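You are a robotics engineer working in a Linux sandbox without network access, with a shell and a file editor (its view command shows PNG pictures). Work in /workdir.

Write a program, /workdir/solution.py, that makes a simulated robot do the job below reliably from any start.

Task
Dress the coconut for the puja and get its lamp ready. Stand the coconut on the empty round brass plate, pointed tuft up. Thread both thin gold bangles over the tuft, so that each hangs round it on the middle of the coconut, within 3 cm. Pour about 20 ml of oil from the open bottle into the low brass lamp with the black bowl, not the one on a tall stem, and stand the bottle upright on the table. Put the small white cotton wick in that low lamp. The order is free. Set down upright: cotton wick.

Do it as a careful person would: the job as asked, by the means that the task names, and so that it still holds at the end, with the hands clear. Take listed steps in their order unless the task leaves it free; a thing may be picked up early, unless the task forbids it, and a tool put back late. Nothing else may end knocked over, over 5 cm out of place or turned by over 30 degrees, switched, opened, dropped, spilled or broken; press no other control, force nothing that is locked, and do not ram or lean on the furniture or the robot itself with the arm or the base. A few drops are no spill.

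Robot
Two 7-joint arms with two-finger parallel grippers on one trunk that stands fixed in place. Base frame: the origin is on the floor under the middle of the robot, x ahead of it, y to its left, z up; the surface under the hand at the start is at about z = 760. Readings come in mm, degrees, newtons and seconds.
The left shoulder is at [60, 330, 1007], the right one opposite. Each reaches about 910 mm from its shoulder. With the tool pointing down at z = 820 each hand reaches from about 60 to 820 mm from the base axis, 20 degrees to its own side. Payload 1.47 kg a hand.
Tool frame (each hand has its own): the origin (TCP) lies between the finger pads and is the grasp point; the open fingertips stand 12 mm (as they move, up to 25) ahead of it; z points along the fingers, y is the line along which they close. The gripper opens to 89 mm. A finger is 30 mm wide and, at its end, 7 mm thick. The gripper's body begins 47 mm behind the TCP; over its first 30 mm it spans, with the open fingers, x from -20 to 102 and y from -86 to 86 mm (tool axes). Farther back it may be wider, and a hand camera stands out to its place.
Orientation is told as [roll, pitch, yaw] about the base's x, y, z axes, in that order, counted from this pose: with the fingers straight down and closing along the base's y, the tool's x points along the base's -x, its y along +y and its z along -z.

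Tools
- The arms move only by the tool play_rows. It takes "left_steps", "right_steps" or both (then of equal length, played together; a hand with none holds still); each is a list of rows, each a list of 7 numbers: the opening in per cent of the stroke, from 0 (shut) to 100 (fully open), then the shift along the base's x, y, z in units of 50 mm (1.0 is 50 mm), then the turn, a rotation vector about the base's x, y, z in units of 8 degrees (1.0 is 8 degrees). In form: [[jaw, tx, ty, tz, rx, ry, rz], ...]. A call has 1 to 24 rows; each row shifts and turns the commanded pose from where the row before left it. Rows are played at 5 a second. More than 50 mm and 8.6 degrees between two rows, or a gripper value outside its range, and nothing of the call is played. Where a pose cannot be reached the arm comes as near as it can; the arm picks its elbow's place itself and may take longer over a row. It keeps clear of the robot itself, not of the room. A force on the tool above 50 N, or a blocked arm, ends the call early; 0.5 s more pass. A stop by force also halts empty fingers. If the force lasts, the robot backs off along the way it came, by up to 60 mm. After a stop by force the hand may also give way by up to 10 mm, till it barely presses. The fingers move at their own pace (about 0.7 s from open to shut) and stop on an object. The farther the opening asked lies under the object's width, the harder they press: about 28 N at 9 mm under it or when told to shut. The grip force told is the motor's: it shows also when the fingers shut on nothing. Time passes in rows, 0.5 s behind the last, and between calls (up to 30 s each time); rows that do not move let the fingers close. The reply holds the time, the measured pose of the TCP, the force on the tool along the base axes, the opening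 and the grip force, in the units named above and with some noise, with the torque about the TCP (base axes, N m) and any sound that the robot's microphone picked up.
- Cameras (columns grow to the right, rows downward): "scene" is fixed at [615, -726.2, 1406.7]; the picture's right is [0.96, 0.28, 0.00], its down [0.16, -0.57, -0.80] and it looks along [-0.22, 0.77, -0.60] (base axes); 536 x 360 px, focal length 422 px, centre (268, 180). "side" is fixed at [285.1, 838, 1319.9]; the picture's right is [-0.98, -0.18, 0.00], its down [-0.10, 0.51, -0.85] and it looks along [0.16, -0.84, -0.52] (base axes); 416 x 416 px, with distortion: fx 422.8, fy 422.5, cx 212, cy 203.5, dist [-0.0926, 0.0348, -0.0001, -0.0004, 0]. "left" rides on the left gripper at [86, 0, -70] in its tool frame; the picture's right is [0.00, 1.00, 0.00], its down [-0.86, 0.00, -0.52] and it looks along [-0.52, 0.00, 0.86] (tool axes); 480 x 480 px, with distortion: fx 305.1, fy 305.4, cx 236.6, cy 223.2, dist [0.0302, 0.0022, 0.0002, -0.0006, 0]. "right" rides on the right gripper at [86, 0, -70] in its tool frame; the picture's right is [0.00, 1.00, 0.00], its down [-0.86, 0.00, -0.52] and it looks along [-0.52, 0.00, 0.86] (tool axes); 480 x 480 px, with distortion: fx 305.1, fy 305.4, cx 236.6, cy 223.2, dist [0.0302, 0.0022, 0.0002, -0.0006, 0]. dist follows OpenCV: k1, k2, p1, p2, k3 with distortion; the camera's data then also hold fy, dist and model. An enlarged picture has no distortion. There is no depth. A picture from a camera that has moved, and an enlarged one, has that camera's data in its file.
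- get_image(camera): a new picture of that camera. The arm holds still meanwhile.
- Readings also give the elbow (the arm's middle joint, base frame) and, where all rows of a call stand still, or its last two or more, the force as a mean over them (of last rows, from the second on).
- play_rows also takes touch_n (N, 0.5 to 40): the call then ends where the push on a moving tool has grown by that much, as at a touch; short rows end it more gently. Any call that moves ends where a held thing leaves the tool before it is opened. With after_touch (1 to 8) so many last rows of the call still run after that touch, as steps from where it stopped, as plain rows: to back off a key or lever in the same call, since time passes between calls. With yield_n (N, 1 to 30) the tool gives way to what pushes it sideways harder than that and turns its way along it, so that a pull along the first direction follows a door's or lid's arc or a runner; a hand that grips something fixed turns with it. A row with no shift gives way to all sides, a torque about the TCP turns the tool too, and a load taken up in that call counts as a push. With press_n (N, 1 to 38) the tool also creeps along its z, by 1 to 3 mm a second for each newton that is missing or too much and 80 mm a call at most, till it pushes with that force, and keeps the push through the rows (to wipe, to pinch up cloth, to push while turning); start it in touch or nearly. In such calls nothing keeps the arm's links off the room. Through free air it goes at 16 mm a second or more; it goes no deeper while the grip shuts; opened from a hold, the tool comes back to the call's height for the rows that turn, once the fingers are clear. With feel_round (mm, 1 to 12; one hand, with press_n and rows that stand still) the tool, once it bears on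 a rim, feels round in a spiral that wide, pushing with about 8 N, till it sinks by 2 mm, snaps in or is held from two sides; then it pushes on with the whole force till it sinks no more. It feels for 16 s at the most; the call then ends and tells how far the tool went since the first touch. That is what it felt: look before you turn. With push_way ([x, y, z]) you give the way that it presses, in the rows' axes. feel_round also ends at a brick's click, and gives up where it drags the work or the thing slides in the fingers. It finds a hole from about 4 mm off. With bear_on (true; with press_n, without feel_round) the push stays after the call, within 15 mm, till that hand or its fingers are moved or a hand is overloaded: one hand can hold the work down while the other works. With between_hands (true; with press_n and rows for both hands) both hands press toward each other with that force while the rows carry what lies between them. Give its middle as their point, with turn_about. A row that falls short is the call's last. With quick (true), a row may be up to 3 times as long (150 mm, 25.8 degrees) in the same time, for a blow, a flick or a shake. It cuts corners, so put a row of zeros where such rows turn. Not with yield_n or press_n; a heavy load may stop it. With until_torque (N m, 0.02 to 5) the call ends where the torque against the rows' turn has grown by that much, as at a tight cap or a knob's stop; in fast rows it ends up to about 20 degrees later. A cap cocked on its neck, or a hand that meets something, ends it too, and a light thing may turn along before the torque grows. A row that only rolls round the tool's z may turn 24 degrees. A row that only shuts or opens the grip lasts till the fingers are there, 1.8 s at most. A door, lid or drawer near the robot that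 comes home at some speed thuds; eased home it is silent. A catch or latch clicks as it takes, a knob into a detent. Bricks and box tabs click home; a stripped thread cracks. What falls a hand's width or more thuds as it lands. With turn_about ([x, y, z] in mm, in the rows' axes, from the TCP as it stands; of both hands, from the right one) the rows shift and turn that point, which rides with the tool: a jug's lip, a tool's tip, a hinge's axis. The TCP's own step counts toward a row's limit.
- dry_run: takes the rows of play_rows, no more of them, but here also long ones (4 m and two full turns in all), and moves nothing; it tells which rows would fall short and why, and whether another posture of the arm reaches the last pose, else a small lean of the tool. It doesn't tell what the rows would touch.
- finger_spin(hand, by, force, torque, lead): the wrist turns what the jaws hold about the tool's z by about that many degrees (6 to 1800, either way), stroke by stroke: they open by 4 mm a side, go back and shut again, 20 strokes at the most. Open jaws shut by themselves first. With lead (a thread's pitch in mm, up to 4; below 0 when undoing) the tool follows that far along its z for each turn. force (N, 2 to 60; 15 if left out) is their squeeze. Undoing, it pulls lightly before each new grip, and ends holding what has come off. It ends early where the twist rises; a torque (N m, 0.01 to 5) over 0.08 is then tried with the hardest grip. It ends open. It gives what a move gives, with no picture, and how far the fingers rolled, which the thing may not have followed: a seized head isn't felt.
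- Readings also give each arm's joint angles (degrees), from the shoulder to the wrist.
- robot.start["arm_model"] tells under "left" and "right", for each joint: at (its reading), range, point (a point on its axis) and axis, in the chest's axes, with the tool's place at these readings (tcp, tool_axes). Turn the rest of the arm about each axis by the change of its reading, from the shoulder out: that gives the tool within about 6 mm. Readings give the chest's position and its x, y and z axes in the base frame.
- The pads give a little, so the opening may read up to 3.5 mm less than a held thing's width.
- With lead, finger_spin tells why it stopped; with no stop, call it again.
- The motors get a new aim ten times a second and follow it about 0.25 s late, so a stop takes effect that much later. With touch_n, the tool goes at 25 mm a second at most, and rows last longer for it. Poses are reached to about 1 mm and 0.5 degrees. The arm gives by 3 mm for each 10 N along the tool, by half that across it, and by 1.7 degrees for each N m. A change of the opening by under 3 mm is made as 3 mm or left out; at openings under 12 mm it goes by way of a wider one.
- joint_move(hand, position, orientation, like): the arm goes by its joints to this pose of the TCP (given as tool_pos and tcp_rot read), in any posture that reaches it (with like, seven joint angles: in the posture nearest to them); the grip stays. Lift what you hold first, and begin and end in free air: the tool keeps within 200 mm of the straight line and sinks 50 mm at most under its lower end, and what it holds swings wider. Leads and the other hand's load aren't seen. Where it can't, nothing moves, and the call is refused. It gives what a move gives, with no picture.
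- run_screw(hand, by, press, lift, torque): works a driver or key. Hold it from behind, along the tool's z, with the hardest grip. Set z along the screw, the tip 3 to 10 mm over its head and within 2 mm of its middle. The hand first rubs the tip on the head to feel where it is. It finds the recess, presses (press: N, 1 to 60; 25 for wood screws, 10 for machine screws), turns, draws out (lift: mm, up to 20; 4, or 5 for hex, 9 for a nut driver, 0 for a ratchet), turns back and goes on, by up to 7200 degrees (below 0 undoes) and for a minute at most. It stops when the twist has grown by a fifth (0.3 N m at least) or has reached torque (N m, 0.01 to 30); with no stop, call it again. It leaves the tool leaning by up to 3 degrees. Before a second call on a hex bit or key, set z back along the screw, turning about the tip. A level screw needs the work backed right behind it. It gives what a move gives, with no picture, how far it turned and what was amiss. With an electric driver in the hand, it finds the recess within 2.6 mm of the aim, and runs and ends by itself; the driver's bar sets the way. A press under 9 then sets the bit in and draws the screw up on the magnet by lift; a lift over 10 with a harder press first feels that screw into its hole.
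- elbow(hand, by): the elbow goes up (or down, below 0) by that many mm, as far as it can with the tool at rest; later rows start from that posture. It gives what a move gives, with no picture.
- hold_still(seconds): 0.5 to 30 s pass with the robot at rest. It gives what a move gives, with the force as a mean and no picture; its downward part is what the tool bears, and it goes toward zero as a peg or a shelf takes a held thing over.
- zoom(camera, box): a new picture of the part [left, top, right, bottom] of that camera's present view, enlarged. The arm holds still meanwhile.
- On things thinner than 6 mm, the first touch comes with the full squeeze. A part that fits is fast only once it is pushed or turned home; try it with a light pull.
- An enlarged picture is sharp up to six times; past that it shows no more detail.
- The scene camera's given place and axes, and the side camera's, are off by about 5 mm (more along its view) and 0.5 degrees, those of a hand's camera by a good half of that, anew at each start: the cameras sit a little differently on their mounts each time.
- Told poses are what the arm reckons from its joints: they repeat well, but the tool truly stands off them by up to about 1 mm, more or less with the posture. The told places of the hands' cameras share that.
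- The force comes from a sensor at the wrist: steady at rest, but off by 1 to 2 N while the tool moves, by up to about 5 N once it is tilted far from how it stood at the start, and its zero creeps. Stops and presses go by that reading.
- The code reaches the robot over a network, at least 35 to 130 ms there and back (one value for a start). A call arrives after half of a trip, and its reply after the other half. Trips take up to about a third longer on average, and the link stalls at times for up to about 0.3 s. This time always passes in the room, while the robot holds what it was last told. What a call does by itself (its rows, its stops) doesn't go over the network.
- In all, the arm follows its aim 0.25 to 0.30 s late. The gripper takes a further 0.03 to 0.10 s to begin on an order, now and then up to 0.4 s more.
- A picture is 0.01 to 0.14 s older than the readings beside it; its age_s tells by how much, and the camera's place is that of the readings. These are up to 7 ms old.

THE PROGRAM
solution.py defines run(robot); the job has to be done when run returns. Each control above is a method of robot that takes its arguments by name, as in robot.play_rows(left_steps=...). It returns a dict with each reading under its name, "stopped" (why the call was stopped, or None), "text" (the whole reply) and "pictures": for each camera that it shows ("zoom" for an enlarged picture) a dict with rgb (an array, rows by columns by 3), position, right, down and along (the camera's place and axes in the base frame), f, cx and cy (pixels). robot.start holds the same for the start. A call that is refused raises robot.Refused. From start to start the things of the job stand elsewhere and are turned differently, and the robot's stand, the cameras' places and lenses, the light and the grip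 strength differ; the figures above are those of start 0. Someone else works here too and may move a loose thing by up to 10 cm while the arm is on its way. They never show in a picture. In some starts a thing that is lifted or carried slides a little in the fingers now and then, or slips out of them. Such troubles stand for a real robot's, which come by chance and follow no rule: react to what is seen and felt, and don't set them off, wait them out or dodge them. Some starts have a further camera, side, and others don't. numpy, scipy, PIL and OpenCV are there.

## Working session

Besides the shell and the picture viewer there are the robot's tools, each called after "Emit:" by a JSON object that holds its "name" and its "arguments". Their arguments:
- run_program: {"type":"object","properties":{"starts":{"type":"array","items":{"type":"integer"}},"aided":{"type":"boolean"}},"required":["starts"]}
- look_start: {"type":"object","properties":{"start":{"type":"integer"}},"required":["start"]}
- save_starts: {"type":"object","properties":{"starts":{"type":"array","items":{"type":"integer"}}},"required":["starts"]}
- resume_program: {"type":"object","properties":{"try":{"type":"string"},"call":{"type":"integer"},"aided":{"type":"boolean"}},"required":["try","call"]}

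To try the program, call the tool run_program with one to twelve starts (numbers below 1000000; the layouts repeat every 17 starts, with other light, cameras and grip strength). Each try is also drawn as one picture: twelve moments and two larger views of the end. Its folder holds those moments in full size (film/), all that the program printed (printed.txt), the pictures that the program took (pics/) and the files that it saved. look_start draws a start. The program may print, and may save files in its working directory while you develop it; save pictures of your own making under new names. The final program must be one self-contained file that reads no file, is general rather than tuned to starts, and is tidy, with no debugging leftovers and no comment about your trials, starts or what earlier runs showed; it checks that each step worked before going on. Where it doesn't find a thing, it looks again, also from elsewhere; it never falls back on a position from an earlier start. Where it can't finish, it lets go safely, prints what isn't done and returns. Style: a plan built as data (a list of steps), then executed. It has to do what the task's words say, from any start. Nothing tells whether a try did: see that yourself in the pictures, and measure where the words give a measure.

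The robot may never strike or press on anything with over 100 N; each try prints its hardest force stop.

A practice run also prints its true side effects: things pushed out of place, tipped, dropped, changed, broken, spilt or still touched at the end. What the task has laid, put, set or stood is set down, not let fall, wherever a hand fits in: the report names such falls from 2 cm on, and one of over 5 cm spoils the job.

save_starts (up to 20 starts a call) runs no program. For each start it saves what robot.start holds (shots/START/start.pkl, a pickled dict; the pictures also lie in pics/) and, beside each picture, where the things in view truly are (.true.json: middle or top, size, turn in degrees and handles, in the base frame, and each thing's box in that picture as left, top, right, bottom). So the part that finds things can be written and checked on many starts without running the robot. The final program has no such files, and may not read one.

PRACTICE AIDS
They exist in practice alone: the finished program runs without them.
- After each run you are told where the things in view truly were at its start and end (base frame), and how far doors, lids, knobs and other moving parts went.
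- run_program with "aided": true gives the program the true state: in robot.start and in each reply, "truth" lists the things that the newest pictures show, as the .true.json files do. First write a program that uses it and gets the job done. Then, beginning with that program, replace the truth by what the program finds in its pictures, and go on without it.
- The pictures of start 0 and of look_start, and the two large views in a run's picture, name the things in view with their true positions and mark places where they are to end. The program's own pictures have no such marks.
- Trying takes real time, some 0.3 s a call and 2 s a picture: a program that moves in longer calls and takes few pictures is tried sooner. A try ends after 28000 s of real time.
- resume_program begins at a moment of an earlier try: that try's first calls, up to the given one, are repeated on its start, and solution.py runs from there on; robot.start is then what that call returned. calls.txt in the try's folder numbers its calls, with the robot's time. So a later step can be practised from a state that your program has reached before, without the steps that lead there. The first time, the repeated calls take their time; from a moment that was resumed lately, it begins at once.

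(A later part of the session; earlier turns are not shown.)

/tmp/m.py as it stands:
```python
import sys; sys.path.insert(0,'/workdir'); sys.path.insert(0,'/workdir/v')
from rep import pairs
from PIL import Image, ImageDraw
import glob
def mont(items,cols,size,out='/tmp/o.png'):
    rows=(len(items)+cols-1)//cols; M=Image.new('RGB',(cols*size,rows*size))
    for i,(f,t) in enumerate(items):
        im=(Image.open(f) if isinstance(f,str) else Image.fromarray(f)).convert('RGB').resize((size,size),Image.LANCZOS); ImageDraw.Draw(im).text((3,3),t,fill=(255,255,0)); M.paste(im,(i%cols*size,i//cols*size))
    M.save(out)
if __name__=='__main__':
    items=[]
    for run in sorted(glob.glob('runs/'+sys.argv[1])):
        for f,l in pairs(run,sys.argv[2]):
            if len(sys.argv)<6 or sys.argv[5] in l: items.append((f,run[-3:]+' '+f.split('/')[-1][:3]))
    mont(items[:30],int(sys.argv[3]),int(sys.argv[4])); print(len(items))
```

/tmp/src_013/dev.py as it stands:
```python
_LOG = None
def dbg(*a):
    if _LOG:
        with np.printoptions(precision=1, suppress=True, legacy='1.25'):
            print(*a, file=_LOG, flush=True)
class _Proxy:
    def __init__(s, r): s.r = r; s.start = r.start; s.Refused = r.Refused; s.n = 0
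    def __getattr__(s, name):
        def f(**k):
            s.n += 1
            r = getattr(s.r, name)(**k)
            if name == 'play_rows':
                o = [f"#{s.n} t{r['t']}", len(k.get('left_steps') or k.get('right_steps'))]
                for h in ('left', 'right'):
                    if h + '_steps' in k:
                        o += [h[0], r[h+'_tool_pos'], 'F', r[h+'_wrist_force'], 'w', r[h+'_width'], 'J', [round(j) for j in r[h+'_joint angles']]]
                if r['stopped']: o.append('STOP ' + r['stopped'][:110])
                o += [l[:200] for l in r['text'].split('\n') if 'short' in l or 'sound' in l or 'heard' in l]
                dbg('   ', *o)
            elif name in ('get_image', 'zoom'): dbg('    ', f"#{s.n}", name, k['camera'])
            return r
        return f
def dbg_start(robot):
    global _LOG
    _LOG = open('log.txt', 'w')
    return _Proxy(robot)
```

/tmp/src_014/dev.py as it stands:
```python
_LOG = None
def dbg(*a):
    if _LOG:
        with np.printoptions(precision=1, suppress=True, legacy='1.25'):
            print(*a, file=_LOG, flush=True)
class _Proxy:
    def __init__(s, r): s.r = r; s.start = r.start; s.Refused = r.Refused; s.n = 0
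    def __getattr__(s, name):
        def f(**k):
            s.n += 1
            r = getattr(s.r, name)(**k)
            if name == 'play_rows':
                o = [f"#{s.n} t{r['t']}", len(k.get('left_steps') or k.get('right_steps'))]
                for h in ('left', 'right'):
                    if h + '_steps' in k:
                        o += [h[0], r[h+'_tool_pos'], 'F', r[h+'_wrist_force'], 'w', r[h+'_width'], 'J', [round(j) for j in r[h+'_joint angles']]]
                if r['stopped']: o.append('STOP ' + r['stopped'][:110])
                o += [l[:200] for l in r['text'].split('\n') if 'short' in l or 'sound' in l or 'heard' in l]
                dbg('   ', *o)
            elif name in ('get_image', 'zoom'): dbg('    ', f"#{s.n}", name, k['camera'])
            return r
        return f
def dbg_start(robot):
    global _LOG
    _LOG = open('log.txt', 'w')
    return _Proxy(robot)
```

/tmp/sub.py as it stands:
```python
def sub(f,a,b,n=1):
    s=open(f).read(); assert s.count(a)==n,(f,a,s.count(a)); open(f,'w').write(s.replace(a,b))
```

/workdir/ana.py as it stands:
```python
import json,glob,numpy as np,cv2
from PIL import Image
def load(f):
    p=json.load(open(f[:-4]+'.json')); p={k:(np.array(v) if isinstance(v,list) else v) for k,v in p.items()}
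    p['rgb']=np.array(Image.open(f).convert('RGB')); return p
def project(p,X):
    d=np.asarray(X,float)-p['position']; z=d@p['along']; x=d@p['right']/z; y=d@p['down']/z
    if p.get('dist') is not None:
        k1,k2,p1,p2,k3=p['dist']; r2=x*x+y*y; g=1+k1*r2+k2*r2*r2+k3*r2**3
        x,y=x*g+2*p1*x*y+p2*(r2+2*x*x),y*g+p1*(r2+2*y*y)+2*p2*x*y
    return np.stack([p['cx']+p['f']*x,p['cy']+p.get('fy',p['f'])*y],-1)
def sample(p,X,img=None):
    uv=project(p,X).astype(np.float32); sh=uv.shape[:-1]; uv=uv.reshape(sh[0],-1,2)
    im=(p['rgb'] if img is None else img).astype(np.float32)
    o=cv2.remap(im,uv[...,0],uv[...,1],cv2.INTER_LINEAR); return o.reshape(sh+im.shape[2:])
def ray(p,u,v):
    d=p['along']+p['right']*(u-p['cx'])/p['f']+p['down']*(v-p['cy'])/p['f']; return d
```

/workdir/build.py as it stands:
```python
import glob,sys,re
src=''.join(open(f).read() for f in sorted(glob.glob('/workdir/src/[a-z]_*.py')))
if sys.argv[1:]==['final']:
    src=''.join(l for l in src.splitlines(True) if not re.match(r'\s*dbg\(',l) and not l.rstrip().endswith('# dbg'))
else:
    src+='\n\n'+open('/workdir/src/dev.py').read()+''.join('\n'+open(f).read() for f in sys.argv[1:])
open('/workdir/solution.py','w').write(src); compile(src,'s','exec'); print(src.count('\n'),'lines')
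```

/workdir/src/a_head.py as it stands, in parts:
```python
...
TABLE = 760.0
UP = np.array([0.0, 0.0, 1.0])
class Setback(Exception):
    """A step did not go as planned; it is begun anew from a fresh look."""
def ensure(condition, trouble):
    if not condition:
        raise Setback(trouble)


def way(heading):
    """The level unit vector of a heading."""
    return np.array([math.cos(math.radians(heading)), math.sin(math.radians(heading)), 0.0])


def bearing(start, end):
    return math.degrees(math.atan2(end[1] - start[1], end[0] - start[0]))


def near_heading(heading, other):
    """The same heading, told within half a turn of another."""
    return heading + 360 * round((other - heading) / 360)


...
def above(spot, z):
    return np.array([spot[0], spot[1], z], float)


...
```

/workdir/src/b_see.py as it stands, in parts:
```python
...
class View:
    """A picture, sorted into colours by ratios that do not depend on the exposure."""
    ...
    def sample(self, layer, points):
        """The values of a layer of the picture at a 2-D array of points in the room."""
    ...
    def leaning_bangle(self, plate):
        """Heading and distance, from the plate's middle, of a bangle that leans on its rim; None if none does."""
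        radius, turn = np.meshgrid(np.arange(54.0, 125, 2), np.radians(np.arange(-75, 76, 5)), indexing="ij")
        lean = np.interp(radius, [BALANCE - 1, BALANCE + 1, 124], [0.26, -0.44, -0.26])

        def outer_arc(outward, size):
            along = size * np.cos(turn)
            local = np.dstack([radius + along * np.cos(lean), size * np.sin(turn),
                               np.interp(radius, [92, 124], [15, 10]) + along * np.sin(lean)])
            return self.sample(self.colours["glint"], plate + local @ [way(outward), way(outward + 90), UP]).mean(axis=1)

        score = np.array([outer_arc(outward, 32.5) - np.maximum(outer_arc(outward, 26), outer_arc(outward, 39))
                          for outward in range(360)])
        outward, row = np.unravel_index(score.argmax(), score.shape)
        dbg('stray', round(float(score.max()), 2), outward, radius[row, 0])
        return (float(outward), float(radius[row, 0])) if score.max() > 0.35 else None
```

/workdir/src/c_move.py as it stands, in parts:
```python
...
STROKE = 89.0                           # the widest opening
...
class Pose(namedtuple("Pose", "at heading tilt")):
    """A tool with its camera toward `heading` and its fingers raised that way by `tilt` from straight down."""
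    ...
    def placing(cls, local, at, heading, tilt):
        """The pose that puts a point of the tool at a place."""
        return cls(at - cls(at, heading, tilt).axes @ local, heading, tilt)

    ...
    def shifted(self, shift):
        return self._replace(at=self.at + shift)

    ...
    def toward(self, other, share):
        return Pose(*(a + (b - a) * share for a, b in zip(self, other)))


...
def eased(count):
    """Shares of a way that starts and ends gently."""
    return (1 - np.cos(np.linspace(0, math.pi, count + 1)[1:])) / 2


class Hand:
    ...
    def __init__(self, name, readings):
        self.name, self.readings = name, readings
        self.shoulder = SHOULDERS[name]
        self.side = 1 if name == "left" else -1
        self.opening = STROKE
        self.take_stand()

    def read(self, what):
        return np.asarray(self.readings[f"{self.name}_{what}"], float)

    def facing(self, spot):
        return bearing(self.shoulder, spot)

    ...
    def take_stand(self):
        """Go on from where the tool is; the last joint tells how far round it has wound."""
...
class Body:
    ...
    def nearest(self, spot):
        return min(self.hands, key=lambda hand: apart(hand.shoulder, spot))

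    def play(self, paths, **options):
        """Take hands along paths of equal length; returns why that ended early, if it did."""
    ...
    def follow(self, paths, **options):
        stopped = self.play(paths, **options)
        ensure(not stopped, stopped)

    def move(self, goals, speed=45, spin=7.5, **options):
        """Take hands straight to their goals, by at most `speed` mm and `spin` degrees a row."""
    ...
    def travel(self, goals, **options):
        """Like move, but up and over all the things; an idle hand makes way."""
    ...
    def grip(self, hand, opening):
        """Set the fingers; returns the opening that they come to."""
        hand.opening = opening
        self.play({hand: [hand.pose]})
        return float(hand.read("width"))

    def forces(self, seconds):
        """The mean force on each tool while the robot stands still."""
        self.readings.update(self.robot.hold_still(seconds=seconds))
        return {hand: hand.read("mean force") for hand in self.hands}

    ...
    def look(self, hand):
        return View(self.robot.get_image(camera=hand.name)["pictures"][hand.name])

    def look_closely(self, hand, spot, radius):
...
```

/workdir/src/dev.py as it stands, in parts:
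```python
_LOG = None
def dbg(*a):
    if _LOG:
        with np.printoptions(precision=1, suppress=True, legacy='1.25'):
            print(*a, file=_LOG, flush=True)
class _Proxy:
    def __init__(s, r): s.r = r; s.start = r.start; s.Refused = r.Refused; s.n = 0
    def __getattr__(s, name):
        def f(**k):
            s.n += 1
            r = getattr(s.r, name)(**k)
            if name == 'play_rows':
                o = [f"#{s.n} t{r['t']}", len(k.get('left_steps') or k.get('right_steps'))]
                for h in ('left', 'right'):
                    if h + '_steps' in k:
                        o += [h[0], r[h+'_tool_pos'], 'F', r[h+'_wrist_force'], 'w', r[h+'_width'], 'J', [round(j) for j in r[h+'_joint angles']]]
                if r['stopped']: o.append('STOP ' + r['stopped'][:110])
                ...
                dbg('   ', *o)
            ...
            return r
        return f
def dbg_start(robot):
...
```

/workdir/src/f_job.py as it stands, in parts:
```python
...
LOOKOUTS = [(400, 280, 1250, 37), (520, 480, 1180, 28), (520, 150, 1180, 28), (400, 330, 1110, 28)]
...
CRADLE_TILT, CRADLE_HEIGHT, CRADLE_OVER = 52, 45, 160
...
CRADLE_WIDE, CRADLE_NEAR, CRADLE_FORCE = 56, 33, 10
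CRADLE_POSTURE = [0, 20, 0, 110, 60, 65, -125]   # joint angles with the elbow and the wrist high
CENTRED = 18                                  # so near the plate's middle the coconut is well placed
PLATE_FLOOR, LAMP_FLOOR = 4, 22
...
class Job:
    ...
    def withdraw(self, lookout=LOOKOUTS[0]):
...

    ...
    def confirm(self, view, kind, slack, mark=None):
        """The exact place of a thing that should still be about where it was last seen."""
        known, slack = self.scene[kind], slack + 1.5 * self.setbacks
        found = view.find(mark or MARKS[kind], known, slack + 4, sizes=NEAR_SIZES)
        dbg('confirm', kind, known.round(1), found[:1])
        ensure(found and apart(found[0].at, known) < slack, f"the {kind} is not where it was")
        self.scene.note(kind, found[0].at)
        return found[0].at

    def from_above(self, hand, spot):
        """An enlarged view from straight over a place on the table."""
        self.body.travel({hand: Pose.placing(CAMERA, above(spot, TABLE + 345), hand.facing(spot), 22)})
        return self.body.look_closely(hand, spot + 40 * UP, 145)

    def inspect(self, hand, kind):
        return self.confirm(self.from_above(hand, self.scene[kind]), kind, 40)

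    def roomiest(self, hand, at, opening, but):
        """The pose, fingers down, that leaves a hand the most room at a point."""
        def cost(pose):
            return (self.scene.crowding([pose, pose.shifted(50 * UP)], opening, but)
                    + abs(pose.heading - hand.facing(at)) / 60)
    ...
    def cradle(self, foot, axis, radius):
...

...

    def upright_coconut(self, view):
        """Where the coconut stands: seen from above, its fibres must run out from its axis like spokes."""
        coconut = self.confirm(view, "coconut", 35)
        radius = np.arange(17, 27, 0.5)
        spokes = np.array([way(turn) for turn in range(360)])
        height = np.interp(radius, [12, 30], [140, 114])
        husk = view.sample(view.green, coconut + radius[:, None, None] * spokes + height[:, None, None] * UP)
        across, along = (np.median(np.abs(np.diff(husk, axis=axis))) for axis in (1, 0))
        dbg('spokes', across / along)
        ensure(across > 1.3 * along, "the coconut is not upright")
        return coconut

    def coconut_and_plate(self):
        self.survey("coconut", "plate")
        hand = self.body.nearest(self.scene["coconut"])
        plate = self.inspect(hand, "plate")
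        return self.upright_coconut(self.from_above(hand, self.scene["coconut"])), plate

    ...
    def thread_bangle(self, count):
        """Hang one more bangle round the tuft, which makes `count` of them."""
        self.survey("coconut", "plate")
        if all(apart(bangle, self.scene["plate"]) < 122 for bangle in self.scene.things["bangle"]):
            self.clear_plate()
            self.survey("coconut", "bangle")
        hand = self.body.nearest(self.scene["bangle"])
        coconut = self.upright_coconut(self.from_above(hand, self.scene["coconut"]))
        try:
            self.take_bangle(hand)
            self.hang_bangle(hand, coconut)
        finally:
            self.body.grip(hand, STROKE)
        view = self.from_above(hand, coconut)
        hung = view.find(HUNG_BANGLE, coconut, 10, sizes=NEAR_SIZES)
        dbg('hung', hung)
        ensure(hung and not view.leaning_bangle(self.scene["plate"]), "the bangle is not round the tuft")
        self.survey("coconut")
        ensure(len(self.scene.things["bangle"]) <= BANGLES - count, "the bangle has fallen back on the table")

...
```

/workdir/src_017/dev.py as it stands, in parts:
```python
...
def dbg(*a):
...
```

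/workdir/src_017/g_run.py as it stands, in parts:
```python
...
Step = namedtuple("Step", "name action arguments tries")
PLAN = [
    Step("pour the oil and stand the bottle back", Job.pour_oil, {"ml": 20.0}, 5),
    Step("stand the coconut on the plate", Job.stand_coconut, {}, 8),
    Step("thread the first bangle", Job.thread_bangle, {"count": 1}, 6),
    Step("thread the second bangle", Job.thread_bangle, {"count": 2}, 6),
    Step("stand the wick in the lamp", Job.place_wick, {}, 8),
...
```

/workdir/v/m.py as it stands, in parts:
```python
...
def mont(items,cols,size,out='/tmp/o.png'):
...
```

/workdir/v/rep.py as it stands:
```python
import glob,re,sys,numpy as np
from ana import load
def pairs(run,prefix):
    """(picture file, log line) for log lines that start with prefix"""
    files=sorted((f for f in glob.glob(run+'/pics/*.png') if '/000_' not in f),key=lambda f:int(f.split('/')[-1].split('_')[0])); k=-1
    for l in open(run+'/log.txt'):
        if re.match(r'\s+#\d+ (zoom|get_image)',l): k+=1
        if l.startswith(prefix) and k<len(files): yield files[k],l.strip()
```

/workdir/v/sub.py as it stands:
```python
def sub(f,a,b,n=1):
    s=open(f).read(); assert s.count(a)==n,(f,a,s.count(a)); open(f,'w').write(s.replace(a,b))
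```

View /tmp/o.png

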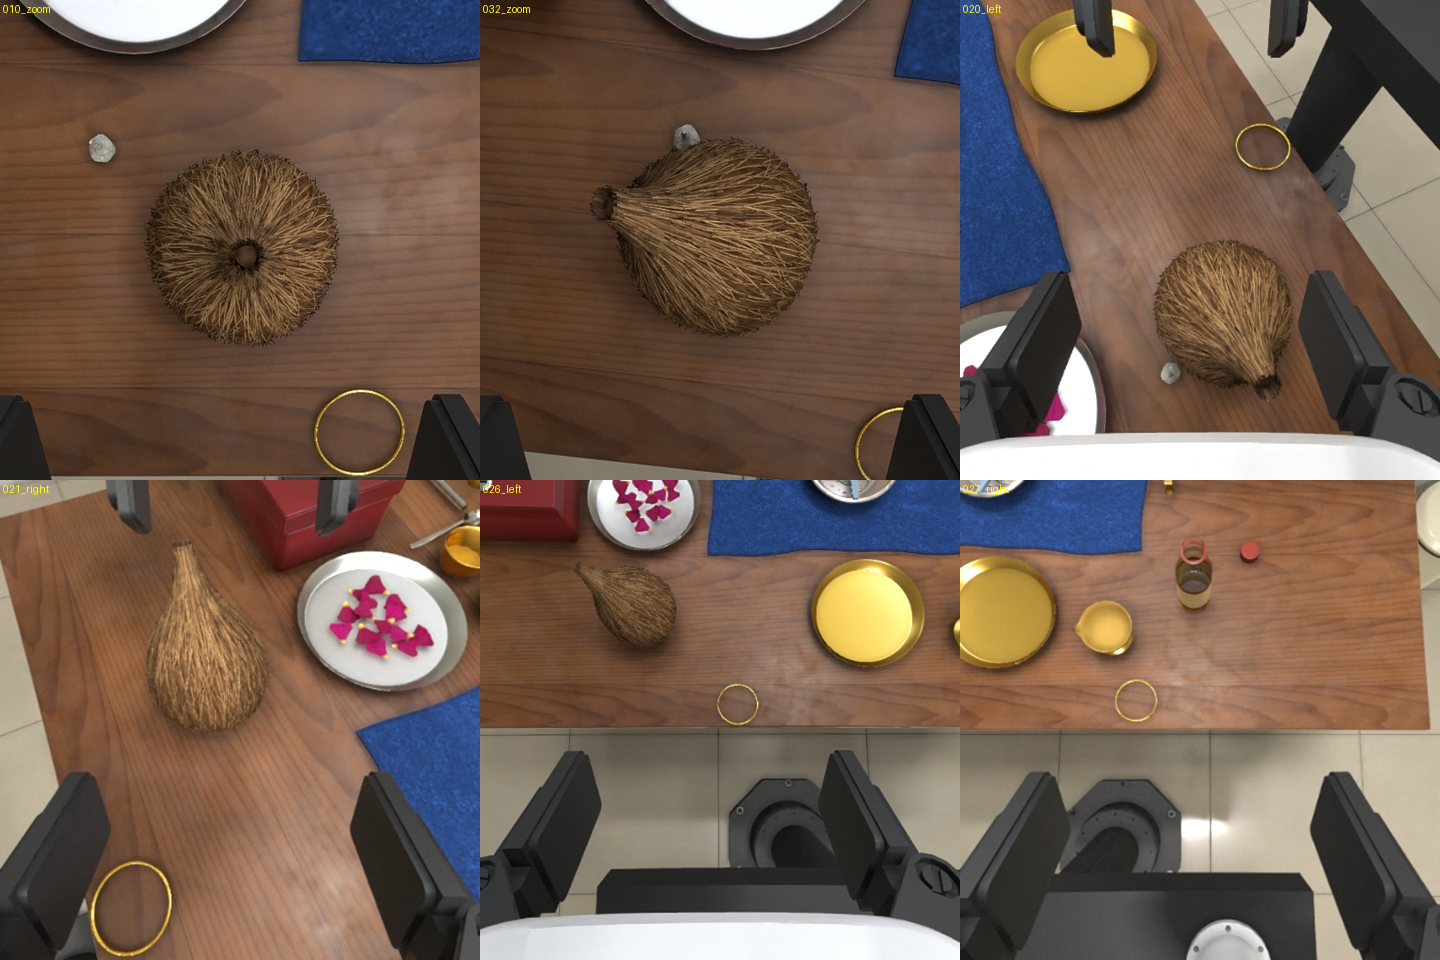

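```bash
cd /workdir && for r in runs/01[2-9]_* runs/02*; do n=$(grep -cE 'SETBACK.*coconut is not (where|upright)' $r/log.txt 2>/dev/null); if [ "${n:-0}" != 0 ]; then echo "== $r"; grep -E '^(confirm coconut|spokes|SETBACK.*coconut is)' $r/log.txt | sed -E 's/Sighting\(score=0\.([0-9]{2})[0-9]*, at=array/.\1/' | cut -c1-120 | head -8; fi; done; ls runs/020_start62/film; head -20 runs/020_start62/calls.txt | cut -c1-150
```

```text
== runs/012_start0
confirm coconut [478.5 177.  760. ] [.66([475., 179., 760.]))]
spokes 2.8718162
confirm coconut [475. 179. 760.] []
SETBACK stand the coconut on the plate the coconut is not where it was
confirm coconut [478.5 177.  760. ] [.67([475., 179., 760.]))]
spokes 2.8703823
confirm coconut [475. 179. 760.] []
SETBACK stand the coconut on the plate the coconut is not where it was
== runs/012_start1
confirm coconut [583.5 379.5 760. ] [.69([581., 385., 760.]))]
spokes 2.8656943
confirm coconut [581. 385. 760.] []
SETBACK stand the coconut on the plate the coconut is not where it was
confirm coconut [582. 381. 760.] [.69([580.5, 384.5, 760. ]))]
spokes 2.845812
confirm coconut [580.5 384.5 760. ] []
SETBACK stand the coconut on the plate the coconut is not where it was
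== runs/012_start8
confirm coconut [532.5 196.5 760. ] [.57([526., 201., 760.]))]
spokes 2.757838
confirm coconut [526. 201. 760.] []
SETBACK stand the coconut on the plate the coconut is not where it was
confirm coconut [532.5 196.5 760. ] [.56([526., 201., 760.]))]
spokes 2.76812
confirm coconut [526. 201. 760.] []
SETBACK stand the coconut on the plate the coconut is not where it was
== runs/014_start31
confirm coconut [538.5 366.  760. ] [.81([533., 362., 760.]))]
spokes 2.4074657
confirm coconut [533. 362. 760.] []
SETBACK stand the coconut on the plate the coconut is not where it was
confirm coconut [562.5 459.  760. ] [.74([550., 447., 760.]))]
spokes 2.2177298
confirm coconut [550.5 448.5 760. ] [.75([551.5, 448. , 760. ]))]
spokes 2.260782
== runs/016_start31
confirm coconut [538.5 366.  760. ] [.81([533.5, 362.5, 760. ]))]
spokes 2.3318975
confirm coconut [533.5 362.5 760. ] [.65([526., 350., 760.]))]
confirm coconut [538.5 288.  760. ] [.84([534. , 287.5, 760. ]))]
spokes 2.3560755
confirm coconut [538.5 288.  760. ] [.79([534.5, 287.5, 760. ]))]
spokes 2.4135625
confirm coconut [534.5 287.5 760. ] [.61([524.5, 275. , 760. ]))]
== runs/017_start103
confirm coconut [585.  388.5 760. ] [.87([580.5, 385.5, 760. ]))]
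spokes 2.6814334
confirm coconut [580.5 385.5 760. ] []
SETBACK stand the coconut on the plate the coconut is not where it was
confirm coconut [507. 519. 760.] [.75([506. , 528.5, 760. ]))]
spokes 0.6887024
SETBACK stand the coconut on the plate the coconut is not upright
confirm coconut [507.  520.5 760. ] [.75([506.5, 527. , 760. ]))]
== runs/018_start44
confirm coconut [579. 183. 760.] [.94([573. , 185.5, 760. ]))]
spokes 2.7929733
confirm coconut [573.  185.5 760. ] [.77([571., 176., 760.]))]
confirm coconut [571. 176. 760.] [.70([572.5, 194.5, 760. ]))]
confirm coconut [550.5 -21.  760. ] [.93([549., -21., 760.]))]
spokes 2.8977191
confirm coconut [552. -21. 760.] [.93([549.5, -21.5, 760. ]))]
spokes 2.840521
== runs/018_start48
confirm coconut [526.5 370.5 760. ] [.87([525. , 366.5, 760. ]))]
spokes 2.6498268
SETBACK stand the coconut on the plate the coconut is not where it was
confirm coconut [430.5 352.5 760. ] [.87([430.5, 350.5, 760. ]))]
spokes 2.718001
confirm coconut [430.5 350.5 760. ] [.80([433.5, 339.5, 760. ]))]
confirm coconut [433.5 339.5 760. ] [.66([435.5, 355.5, 760. ]))]
confirm coconut [489.  -19.5 760. ] [.97([484. ,  -4.5, 760. ]))]
== runs/020_start62
confirm coconut [589.5 333.  760. ] [.87([583., 331., 760.]))]
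spokes 2.8823586
SETBACK stand the coconut on the plate the coconut is not where it was
confirm coconut [588. 396. 760.] [.80([586. , 396.5, 760. ]))]
spokes 0.86022794
SETBACK stand the coconut on the plate the coconut is not upright
confirm coconut [588. 396. 760.] [.81([586. , 396.5, 760. ]))]
spokes 0.8614211
00_0s.png
01_19s.png
02_42s.png
03_63s.png
04_84s.png
05_104s.png
06_139s.png
07_174s.png
08_209s.png
09_253s.png
10_319s.png
11_369s.png
1 5.4 s play_rows
2 9.2 s play_rows
3 9.3 s get_image
4 9.4 s get_image
5 13.3 s play_rows
6 13.4 s zoom
7 16.5 s play_rows
8 16.6 s zoom
9 19.1 s play_rows
10 22.2 s joint_move
11 25.3 s joint_move
12 25.4 s dry_run
13 29.5 s play_rows
14 30.4 s play_rows
15 30.5 s get_image
16 30.7 s get_image
17 31.7 s play_rows
18 37.2 s play_rows
19 38.1 s play_rows
20 38.3 s get_image
```

```bash
cd /workdir && grep -E '^\s+#1[34] |^cradle \[|^unfolded' runs/019_start62/log.txt | cut -c1-250 | head -5; cat > hooks/watch.py <<'E'
def _watch(job):
    body = job.body
    def tr(tag):
        r = body.robot.get_image(camera='side')
        t = r.get('truth'); t = t['things'] if isinstance(t, dict) else t
        print(tag, r['t'], [(x['centre'], x['tilt']) for x in t if 'coconut' in x['name']], r['left_tool_pos'], r['right_tool_pos'])
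    tr('begin')
    goals = {h: p.shifted(CRADLE_OVER * UP) for h, p in job.cradle(np.array([583., 331, 760]), 70, CRADLE_WIDE).items()}
    shares = eased(17)
    paths = {h: [h.pose.toward(g, s) for s in shares] for h, g in goals.items()}
    for a in range(0, 17, 3):
        body.play({h: p[a:a + 3] for h, p in paths.items()})
        tr(f'row {a+3}')
    for k in range(3):
        body.forces(0.5); tr('rest')
PLAN[:] = [Step('watch', _watch, {}, 1)]
E
python3 build.py hooks/watch.py
```

```text
unfolded left Pose(at=array([ 480.6,  200.4, 1079.9]), heading=-89.9213064673815, tilt=51.900058506814034) [  -4.4   -9.2   -3.   120.3   51.5   82.4 -111. ] 21.8 None
unfolded right Pose(at=array([ 479.9, -199.6, 1080.2]), heading=90.00000000000001, tilt=52.099999999999994) [  -4.3   -9.3   -3.2  120.4   51.6   82.6 -111.1] 24.9 None
cradle [(50, 65.8), (60, 53.2), (70, 40.7), (80, 55.5), (90, 66.5), (100, 60.3), (110, 40.3), (120, 53.5), (130, 70.0)]
    #13 t29.2 17 l [614.0, 399.3, 965.4] F [-0.5, -0.4, 0.5] w 88.8 J [-21, 55, -5, 44, 40, 120, -132] r [551.8, 263.3, 965.0] F [-0.2, -0.1, 0.3] w 88.8 J [44, 36, 10, 88, 46, 9, -59]
    #14 t30.0 1 l [613.6, 399.0, 961.1] F [-0.6, -0.4, 0.2] w 88.8 J [-21, 55, -5, 44, 40, 119, -132] r [551.9, 262.9, 960.8] F [-0.4, 0.0, 0.3] w 88.8 J [43, 37, 11, 88, 46, 8, -59]
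1182 lines
```

Emit:
{"name": "resume_program", "arguments": {"try": "020_start62", "call": 11, "aided": true}}

```text
start 62: the program crashed; ended at 25 s after 1 calls; force stops 0; side effects: none; picture: runs/021_start62/film.png
truly, at the start (base frame, mm): coconut middle [581.0, 327.0, 838.0], turned 166.0 degrees; brass flower plate middle [595.0, 30.0, 769.0], turned -90.0 degrees; gold bangle middle [447.0, 241.0, 762.0], turned 25.0 degrees; gold bangle middle [456.0, -187.0, 762.0], turned -52.0 degrees; lamp oil bottle middle [622.0, -279.0, 834.0], turned 44.0 degrees; low brass lamp middle [562.0, -141.0, 781.0], turned -173.0 degrees; puja table top [820.0, 50.0, 760.0], turned -90.0 degrees; cotton wick middle [646.0, 421.0, 774.0], turned -119.0 degrees; kubera lamp top [563.0, -147.0, 782.0], turned -173.0 degrees
truly, at the end (base frame, mm): coconut middle [581.0, 327.0, 838.0], turned 166.0 degrees; brass flower plate middle [595.0, 30.0, 769.0], turned -90.0 degrees; gold bangle middle [447.0, 241.0, 762.0], turned 25.0 degrees; gold bangle middle [456.0, -187.0, 762.0], turned -52.0 degrees; lamp oil bottle middle [622.0, -279.0, 834.0], turned 44.0 degrees; low brass lamp middle [562.0, -141.0, 781.0], turned -173.0 degrees; puja table top [820.0, 50.0, 760.0], turned -90.0 degrees; cotton wick middle [646.0, 421.0, 774.0], turned -119.0 degrees; kubera lamp top [563.0, -147.0, 782.0], turned -173.0 degrees; oil bottle cap middle [700.0, -370.0, 767.0], turned -90.0 degrees
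truly, parts that move: rubber key tag turns from 0 (shut) to 100 (open) degrees: -0 at the start, -0 to -0 on the way, -0 at the end; medallion turns from 0 (shut) to 100 (open) degrees: 0 at the start, 0 to 0 on the way, 0 at the end; small split ring turns from 0 (shut) to 80 (open) degrees: -0 at the start, -0 to -0 on the way, -0 at the end
Traceback (most recent call last):
  File "solution.py", line 1136, in run
    undone = [step.name for step in PLAN if not execute(robot, job, step)]
                                                ~~~~~~~^^^^^^^^^^^^^^^^^^
  File "solution.py", line 1125, in execute
    step.action(job, **step.arguments)
    ~~~~~~~~~~~^^^^^^^^^^^^^^^^^^^^^^^
  File "solution.py", line 1173, in _watch
    tr('begin')
    ~~^^^^^^^^^
  File "solution.py", line 1172, in tr
    print(tag, r['t'], [(x['centre'], x['tilt']) for x in t if 'coconut' in x['name']], r['left_tool_pos'], r['right_tool_pos'])
               ~^^^^^
KeyError: 't'
```

```bash
cd /workdir && sed -i "s/print(tag, r\['t'\], /print(tag, body.readings['t'], /; s/r\['left_tool_pos'\], r\['right_tool_pos'\]/body.readings['left_tool_pos'], body.readings['right_tool_pos']/" hooks/watch.py && python3 build.py hooks/watch.py
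```

```text
1182 lines
```

Emit:
{"name": "resume_program", "arguments": {"try": "020_start62", "call": 11, "aided": true}}

```text
start 62: the program ran to its end; ended at 38 s after 19 calls; force stops 0; side effects: none; picture: runs/022_start62/film.png
truly, at the start (base frame, mm): coconut middle [581.0, 327.0, 838.0], turned 166.0 degrees; brass flower plate middle [595.0, 30.0, 769.0], turned -90.0 degrees; gold bangle middle [447.0, 241.0, 762.0], turned 25.0 degrees; gold bangle middle [456.0, -187.0, 762.0], turned -52.0 degrees; lamp oil bottle middle [622.0, -279.0, 834.0], turned 44.0 degrees; low brass lamp middle [562.0, -141.0, 781.0], turned -173.0 degrees; puja table top [820.0, 50.0, 760.0], turned -90.0 degrees; cotton wick middle [646.0, 421.0, 774.0], turned -119.0 degrees; kubera lamp top [563.0, -147.0, 782.0], turned -173.0 degrees
truly, at the end (base frame, mm): coconut middle [586.0, 401.0, 838.0], turned 169.0 degrees; brass flower plate middle [595.0, 30.0, 769.0], turned -90.0 degrees; gold bangle middle [447.0, 241.0, 762.0], turned 25.0 degrees; gold bangle middle [456.0, -187.0, 762.0], turned -52.0 degrees; lamp oil bottle middle [622.0, -279.0, 834.0], turned 44.0 degrees; low brass lamp middle [562.0, -141.0, 781.0], turned -173.0 degrees; puja table top [820.0, 50.0, 760.0], turned -90.0 degrees; cotton wick middle [646.0, 421.0, 774.0], turned -119.0 degrees; kubera lamp top [563.0, -147.0, 782.0], turned -173.0 degrees; rose petal middle [749.0, 397.0, 766.0], turned 66.0 degrees; rose petal middle [771.0, 419.0, 766.0], turned -108.0 degrees; rose petal middle [773.0, 385.0, 766.0], turned -100.0 degrees; rose petal middle [777.0, 360.0, 766.0], turned 96.0 degrees; rose petal middle [791.0, 408.0, 769.0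], turned 118.0 degrees; steel petal plate middle [795.0, 395.0, 769.0], turned -90.0 degrees; rose petal middle [797.0, 421.0, 767.0], turned 14.0 degrees
begin 25.3 [([581.0, 327.0, 838.0], 0)] [480.2, 199.9, 1080.0] [480.4, -199.3, 1079.8]
row 3 26.7 [([581.0, 327.0, 838.0], 0)] [489.5, 215.3, 1071.5] [486.2, -165.8, 1070.5]
row 6 28.1 [([581.0, 327.0, 838.0], 0)] [515.3, 255.9, 1047.4] [502.0, -73.0, 1046.7]
row 9 29.6 [([581.0, 327.0, 838.0], 0)] [550.2, 310.2, 1014.6] [522.0, 51.5, 1015.5]
row 12 31.2 [([581.0, 327.0, 838.0], 0)] [582.2, 361.9, 984.1] [541.7, 168.8, 984.4]
row 15 32.7 [([581.0, 403.0, 838.0], 28)] [604.0, 394.4, 965.0] [554.8, 245.1, 964.8]
row 18 33.9 [([585.0, 401.0, 838.0], 27)] [608.3, 401.6, 960.6] [556.7, 260.0, 959.6]
rest 35.2 [([586.0, 401.0, 838.0], 27)] [608.3, 401.3, 960.6] [556.7, 259.8, 960.7]
rest 36.5 [([586.0, 401.0, 838.0], 27)] [608.3, 401.3, 960.6] [556.7, 259.8, 960.6]
rest 37.9 [([586.0, 401.0, 838.0], 27)] [608.3, 401.3, 960.6] [556.7, 259.8, 960.6]
All steps are done.
```

```bash
cd /workdir; python3 - <<'E'
import sys; sys.path.insert(0,'v')
from m import mont
from rep import pairs
import glob
f=[f for f,l in pairs('runs/017_start103','spokes')][1]
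fs=sorted(glob.glob('runs/017_start103/pics/*.png')); i=fs.index(f)
mont([(x,x[-14:]) for x in (fs[i-3],fs[i-2],fs[i])],3,480)
E
grep -n 'spokes' runs/017_start103/log.txt | head -3; grep -B8 -m1 'SETBACK.*upright' runs/017_start103/log.txt | cut -c1-100; grep -i 'coconut middle' runs/017_start103/*.txt | cut -c1-200
```

```text
253:spokes 2.6814334
282:spokes 0.6887024
300:spokes 0.6736801
edge 365.0
    #132 t151.6 10 l [496.7, 66.4, 1008.6] F [0.6, -0.4, 0.8] w 88.8 J [-44, -25, 68, 125, 36, 47, -
     #133 zoom left
confirm plate [543.  39. 760.] [Sighting(score=0.8635092377662659, at=array([546.5,  32. , 760. ]))]
    #134 t155.8 16 l [457.5, 498.1, 1007.7] F [0.5, -0.8, 0.1] w 88.8 J [-65, -31, 38, 140, 29, 45, 
     #135 zoom left
confirm coconut [507. 519. 760.] [Sighting(score=0.7548441886901855, at=array([506. , 528.5, 760. ])
spokes 0.6887024
SETBACK stand the coconut on the plate the coconut is not upright
```

View /tmp/o.png

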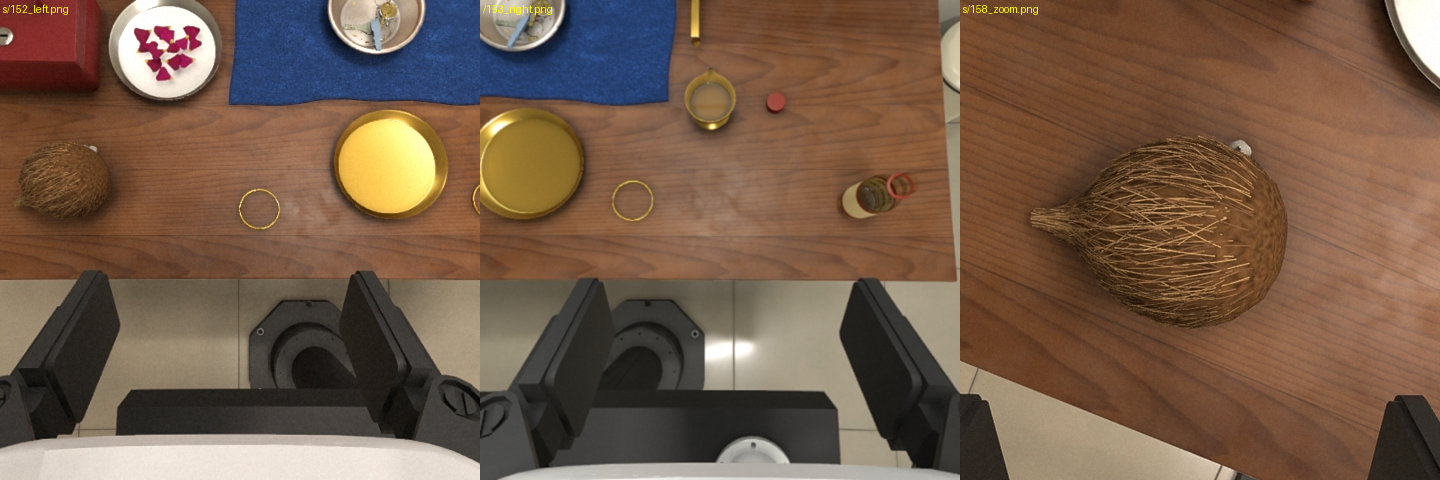

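```bash
cd /workdir && python3 - <<'E'
import sys; sys.path.insert(0,'v')
from sub import sub
sub('src/b_see.py','''        return found



    def leaning_bangle''','''        return found

    def tuft_fit(self, tips, axes):
        """For a 2-D array of points and directions, how well a coconut's tuft that ends there fits the picture."""
        aside = np.cross(axes, tips - self.camera["position"])
        aside /= np.linalg.norm(aside, axis=-1, keepdims=True)

        def husk(*offsets):
            return np.mean([self.sample(self.colours["husk"], tips + ahead * axes + off * aside)
                            for ahead, off in offsets], axis=0)

        return husk((-4, 0), (-10, -4), (-10, 4), (-20, 0)) - husk((4, 0), (9, 0), (-10, -15), (-10, 15))

    def leaning_bangle''')
sub('src/b_see.py','''if score.max() > 0.35 else None

# ---''','''if score.max() > 0.35 else None


# ---''') if '# ---' in open('src/b_see.py').read()[-300:] else open('src/b_see.py','a').write('\n')
old=open('src/f_job.py').read()
a=old.index("    def upright_coconut(self, view):"); b=old.index("    def coconut_and_plate")
sub('src/f_job.py', old[a:b], '''    def upright_coconut(self, hand):
        """Where the coconut stands: seen from above, its fibres must run out from its axis like spokes."""
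        view = self.from_above(hand, self.scene["coconut"])
        coconut = self.confirm(view, "coconut", 35)
        radius = np.arange(17, 27, 0.5)
        spokes = np.array([way(turn) for turn in range(360)])
        height = np.interp(radius, [12, 30], [140, 114])
        husk = view.sample(view.green, coconut + radius[:, None, None] * spokes + height[:, None, None] * UP)
        across, along = (np.median(np.abs(np.diff(husk, axis=axis))) for axis in (1, 0))
        dbg('spokes', across / along)
        if across < 1.3 * along:
            self.roll_coconut_up(*self.find_tuft(coconut, [view]))
            raise Setback("the coconut had tipped over, and was rolled back up")
        return coconut

    def find_tuft(self, coconut, views):
        """The tip of a leaning coconut's tuft, the heading toward which it leans, and by how much."""
        for lookout in LOOKOUTS[1:3]:
            self.withdraw(lookout)
            views += [self.body.look(hand) for hand in self.body.hands]
        headings, leans = range(0, 360, 2), range(10, 123, 2)
        axes = np.array([[slant(heading, lean) for lean in leans] for heading in headings])
        tips = np.array([coconut + BELLY * UP + length * axes for length in range(94, 113, 3)])
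        score = np.array([sum(view.tuft_fit(shell, axes) for view in views) for shell in tips])
        best = np.unravel_index(score.argmax(), score.shape)
        dbg('tuft', round(float(score.max()), 2), best[0], tips[best], headings[best[1]], leans[best[2]])
        ensure(score.max() > 0.9, "the coconut is not upright, and its tuft is not to be seen")
        return tips[best], headings[best[1]], leans[best[2]]

    def roll_coconut_up(self, tip, heading, lean):
        """Pinch the end of the tuft and lead it along the arc on which the coconut rolls back onto its foot."""
        body, hand = self.body, self.body.nearest(tip)
        turn = np.clip(near_heading(heading - hand.facing(tip), 0), -155, 155)

        def pinching(angle):
            middle = tip - TUFT * slant(heading, lean) - BELLY * math.radians(lean - angle) * way(heading)
            pinch = middle + (TUFT - 12) * slant(heading, angle)
            return Pose.placing(TUFT_PINCH, above(pinch, max(pinch[2], TABLE + 9)), hand.facing(tip) + turn, 0)

        body.grip(hand, 60)
        body.travel({hand: pinching(lean).shifted(40 * UP)})
        body.move({hand: pinching(lean)}, speed=8, touch_n=4)
        try:
            dbg('pinch', body.grip(hand, 15), hand.read('grasp_force'))
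            body.grip(hand, 15)
            body.follow({hand: [pinching(lean * (1 - share)) for share in eased(10 + lean // 3)]})
            dbg('rolled', hand.read('width'), hand.read('grasp_force'), hand.read('wrist_force'))
        finally:
            body.grip(hand, 60)

''')
sub('src/f_job.py','return self.upright_coconut(self.from_above(hand, self.scene["coconut"])), plate','return self.upright_coconut(hand), plate')
sub('src/f_job.py','coconut = self.upright_coconut(self.from_above(hand, self.scene["coconut"]))','coconut = self.upright_coconut(hand)')
sub('src/f_job.py','CENTRED = 18 ','''BELLY, TUFT = 52, 105                         # the radius of the coconut's round body; from its middle to its tip
TUFT_PINCH = np.array([-9.0, 0.0, 18.0])      # near the corner of the fingertips away from the camera
CENTRED = 18 ''')
sub('src/a_head.py','def bearing(','''def slant(heading, lean):
    """The unit vector that leans from the vertical toward a heading."""
    return math.sin(math.radians(lean)) * way(heading) + math.cos(math.radians(lean)) * UP


def bearing(''')
open('hooks/roll.py','w').write('''def _tr(job, tag):
    for cam in ('scene', 'left'):
        t = job.body.robot.get_image(camera=cam).get('truth'); t = t['things'] if isinstance(t, dict) else t
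        c = [(x['centre'], x['tilt']) for x in t if 'coconut' in x['name']]
        if c: break
    print('TRUTH', tag, c); dbg('TRUTH', tag, c)
_roll = Job.roll_coconut_up
def _roll2(self, *a):
    _tr(self, f'before {np.round(a[0])} {a[1:]}')
    try: _roll(self, *a)
    finally: _tr(self, 'after')
Job.roll_coconut_up = _roll2
''')
open('hooks/roll1.py','w').write('''PLAN[:] = [Step('up', Job.coconut_and_plate, {}, 4)]
''')
E
python3 build.py hooks/roll.py hooks/roll1.py; grep -n -m3 -B2 'SETBACK stand the coconut on the plate the coconut is not where' runs/017_start103/log.txt | cut -c1-80; grep -A4 -m1 'SETBACK stand the coconut on the plate the coconut is not where' runs/017_start103/log.txt | cut -c1-80
```

```text
1235 lines
262-     #127 get_image left
263-confirm coconut [580.5 385.5 760. ] []
264:SETBACK stand the coconut on the plate the coconut is not where it was
SETBACK stand the coconut on the plate the coconut is not where it was
    #128 t142.6 3 l [579.5, 460.4, 964.6] F [1.0, -0.6, 1.5] w 88.8 J [-24, 34, 
    #129 t147.9 23 l [372.6, 280.3, 1142.7] F [0.8, -0.3, 1.1] w 88.8 J [-32, -6
     #130 get_image left
     #131 get_image right
```

Emit:
{"name": "resume_program", "arguments": {"try": "020_start62", "call": 19, "aided": true}}

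```text
start 62: the program crashed; ended at 43 s after 4 calls; force stops 0; side effects: none; picture: runs/023_start62/film.png
truly, at the start (base frame, mm): coconut middle [581.0, 327.0, 838.0], turned 166.0 degrees; brass flower plate middle [595.0, 30.0, 769.0], turned -90.0 degrees; gold bangle middle [447.0, 241.0, 762.0], turned 25.0 degrees; gold bangle middle [456.0, -187.0, 762.0], turned -52.0 degrees; lamp oil bottle middle [622.0, -279.0, 834.0], turned 44.0 degrees; low brass lamp middle [562.0, -141.0, 781.0], turned -173.0 degrees; puja table top [820.0, 50.0, 760.0], turned -90.0 degrees; cotton wick middle [646.0, 421.0, 774.0], turned -119.0 degrees; kubera lamp top [563.0, -147.0, 782.0], turned -173.0 degrees
truly, at the end (base frame, mm): coconut middle [586.0, 401.0, 838.0], turned 169.0 degrees; brass flower plate middle [595.0, 30.0, 769.0], turned -90.0 degrees; gold bangle middle [447.0, 241.0, 762.0], turned 25.0 degrees; gold bangle middle [456.0, -187.0, 762.0], turned -52.0 degrees; lamp oil bottle middle [622.0, -279.0, 834.0], turned 44.0 degrees; low brass lamp middle [562.0, -141.0, 781.0], turned -173.0 degrees; puja table top [820.0, 50.0, 760.0], turned -90.0 degrees; cotton wick middle [646.0, 421.0, 774.0], turned -119.0 degrees; kubera lamp top [563.0, -147.0, 782.0], turned -173.0 degrees; rubber key tag middle [811.0, 47.0, 783.0], turned to -0.0 degrees (shut 0.0, open 100.0); large split ring middle [826.0, 32.0, 769.0], turned to -0.0 degrees (shut 0.0, open 110.0); dimple key middle [833.0, 68.0, 768.0], turned -5.0 degrees; copper puja dish middle [850.0, 50.0, 778.0], turned -90.0 degrees; brass lever key middle [850.0, 29.0, 773.0], turned 72.0 degrees; medallion middle [861.0, 19.0, 769.0], turned to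 0.0 degrees (shut 0.0, open 100.0); fleece cloth middle [864.0, 41.0, 762.0], its own corners [[702.0, 291.0, 762.0], [706.0, -192.0, 764.0], [1023.0, -202.0, 763.0], [1019.0, 281.0, 763.0]], 100% lying open
truly, parts that move: rubber key tag turns from 0 (shut) to 100 (open) degrees: -0 at the start, -0 to -0 on the way, -0 at the end; large split ring turns from 0 (shut) to 110 (open) degrees: -0 at the start, -0 to -0 on the way, -0 at the end; medallion turns from 0 (shut) to 100 (open) degrees: 0 at the start, 0 to 0 on the way, 0 at the end
Traceback (most recent call last):
  File "solution.py", line 1191, in run
    undone = [step.name for step in PLAN if not execute(robot, job, step)]
                                                ~~~~~~~^^^^^^^^^^^^^^^^^^
  File "solution.py", line 1180, in execute
    step.action(job, **step.arguments)
    ~~~~~~~~~~~^^^^^^^^^^^^^^^^^^^^^^^
  File "solution.py", line 929, in coconut_and_plate
    plate = self.inspect(hand, "plate")
  File "solution.py", line 639, in inspect
    return self.confirm(self.from_above(hand, self.scene[kind]), kind, 40)
                        ~~~~~~~~~~~~~~~^^^^^^^^^^^^^^^^^^^^^^^^
  File "solution.py", line 636, in from_above
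    return self.body.look_closely(hand, spot + 40 * UP, 145)
           ~~~~~~~~~~~~~~~~~~~~~~^^^^^^^^^^^^^^^^^^^^^^^^^^^
  File "solution.py", line 375, in look_closely
    picture = self.robot.start["pictures"][hand.name]
              ~~~~~~~~~~~~~~~~~~~~~~~~~~~~^^^^^^^^^^^
KeyError: 'left'
```

Emit:
{"name": "resume_program", "arguments": {"try": "017_start103", "call": 131, "aided": true}}

```text
start 103: the program crashed; ended at 153 s after 4 calls; force stops 0; side effects: coconut tipped; picture: runs/024_start103/film.png
truly, at the start (base frame, mm): coconut middle [580.0, 383.0, 838.0], turned 89.0 degrees; brass flower plate middle [545.0, 30.0, 769.0], turned -90.0 degrees; gold bangle middle [473.0, 240.0, 762.0], turned -89.0 degrees; gold bangle middle [487.0, -137.0, 762.0], turned 12.0 degrees; lamp oil bottle middle [481.0, -489.0, 834.0], turned 22.0 degrees; low brass lamp middle [647.0, -263.0, 781.0], turned 90.0 degrees; puja table top [770.0, 50.0, 760.0], turned -90.0 degrees; cotton wick middle [569.0, 515.0, 774.0], turned -169.0 degrees; kubera lamp top [641.0, -263.0, 782.0], turned 90.0 degrees; cash box lock middle [702.0, 605.0, 826.0], turned to 0.0 degrees (shut 0.0, open 90.0)
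truly, at the end (base frame, mm): coconut middle [501.0, 545.0, 804.0], turned 4.0 degrees; brass flower plate middle [545.0, 30.0, 769.0], turned -90.0 degrees; gold bangle middle [473.0, 240.0, 762.0], turned -89.0 degrees; gold bangle middle [487.0, -137.0, 762.0], turned 12.0 degrees; lamp oil bottle middle [482.0, -491.0, 834.0], turned 22.0 degrees; low brass lamp middle [647.0, -263.0, 781.0], turned 90.0 degrees; puja table top [770.0, 50.0, 760.0], turned -90.0 degrees; cotton wick middle [569.0, 515.0, 774.0], turned -169.0 degrees; kubera lamp top [641.0, -263.0, 782.0], turned 90.0 degrees; rubber key tag middle [761.0, 47.0, 783.0], turned to -0.0 degrees (shut 0.0, open 100.0); large split ring middle [776.0, 32.0, 769.0], turned to -0.0 degrees (shut 0.0, open 110.0); dimple key middle [783.0, 68.0, 768.0], turned -5.0 degrees; copper puja dish middle [800.0, 50.0, 778.0], turned -90.0 degrees; brass lever key middle [800.0, 29.0, 773.0], turned 72.0 degrees; medallion middle [811.0, 19.0, 769.0], turned to 0.0 degrees (shut 0.0, open 100.0); fleece cloth middle [814.0, 41.0, 762.0], its own corners [[652.0, 291.0, 762.0], [656.0, -192.0, 764.0], [973.0, -202.0, 763.0], [969.0, 281.0, 763.0]], 100% lying open
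truly, parts that move: cash box lock turns from 0 (shut) to 90 (open) degrees: 0 at the start, 0 to 0 on the way, 0 at the end; locker lock turns from 0 (shut) to 90 (open) degrees: 0 at the start, 0 to 0 on the way, 0 at the end; locker door turns from 0 (shut) to 120 (open) degrees: 0 at the start, 0 to 0 on the way, 0 at the end; rubber key tag turns from 0 (shut) to 100 (open) degrees: -0 at the start, -0 to -0 on the way, -0 at the end; large split ring turns from 0 (shut) to 110 (open) degrees: -0 at the start, -0 to -0 on the way, -0 at the end; medallion turns from 0 (shut) to 100 (open) degrees: 0 at the start, 0 to 0 on the way, 0 at the end; cash box lid turns from 0 (shut) to 105 (open) degrees: -0 at the start, -0 to -0 on the way, -0 at the end
Traceback (most recent call last):
  File "solution.py", line 1191, in run
    undone = [step.name for step in PLAN if not execute(robot, job, step)]
                                                ~~~~~~~^^^^^^^^^^^^^^^^^^
  File "solution.py", line 1180, in execute
    step.action(job, **step.arguments)
    ~~~~~~~~~~~^^^^^^^^^^^^^^^^^^^^^^^
  File "solution.py", line 929, in coconut_and_plate
    plate = self.inspect(hand, "plate")
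  File "solution.py", line 639, in inspect
    return self.confirm(self.from_above(hand, self.scene[kind]), kind, 40)
                        ~~~~~~~~~~~~~~~^^^^^^^^^^^^^^^^^^^^^^^^
  File "solution.py", line 636, in from_above
    return self.body.look_closely(hand, spot + 40 * UP, 145)
           ~~~~~~~~~~~~~~~~~~~~~~^^^^^^^^^^^^^^^^^^^^^^^^^^^
  File "solution.py", line 375, in look_closely
    picture = self.robot.start["pictures"][hand.name]
              ~~~~~~~~~~~~~~~~~~~~~~~~~~~~^^^^^^^^^^^
KeyError: 'left'
```

```bash
cd /workdir && python3 - <<'E'
import sys; sys.path.insert(0,'v')
from sub import sub
sub('src/c_move.py','''        return View(self.robot.get_image(camera=hand.name)["pictures"][hand.name])
''','''        hand.picture = self.robot.get_image(camera=hand.name)["pictures"][hand.name]
        return View(hand.picture)
''')
sub('src/c_move.py','''        picture = self.robot.start["pictures"][hand.name]
''','''        picture = hand.picture
''')
sub('src/c_move.py','''        self.opening = STROKE
        self.take_stand()
''','''        self.opening = STROKE
        self.picture = None   # the latest of its camera
        self.take_stand()
''')
E
python3 build.py hooks/roll.py hooks/roll1.py
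```

```text
1237 lines
```

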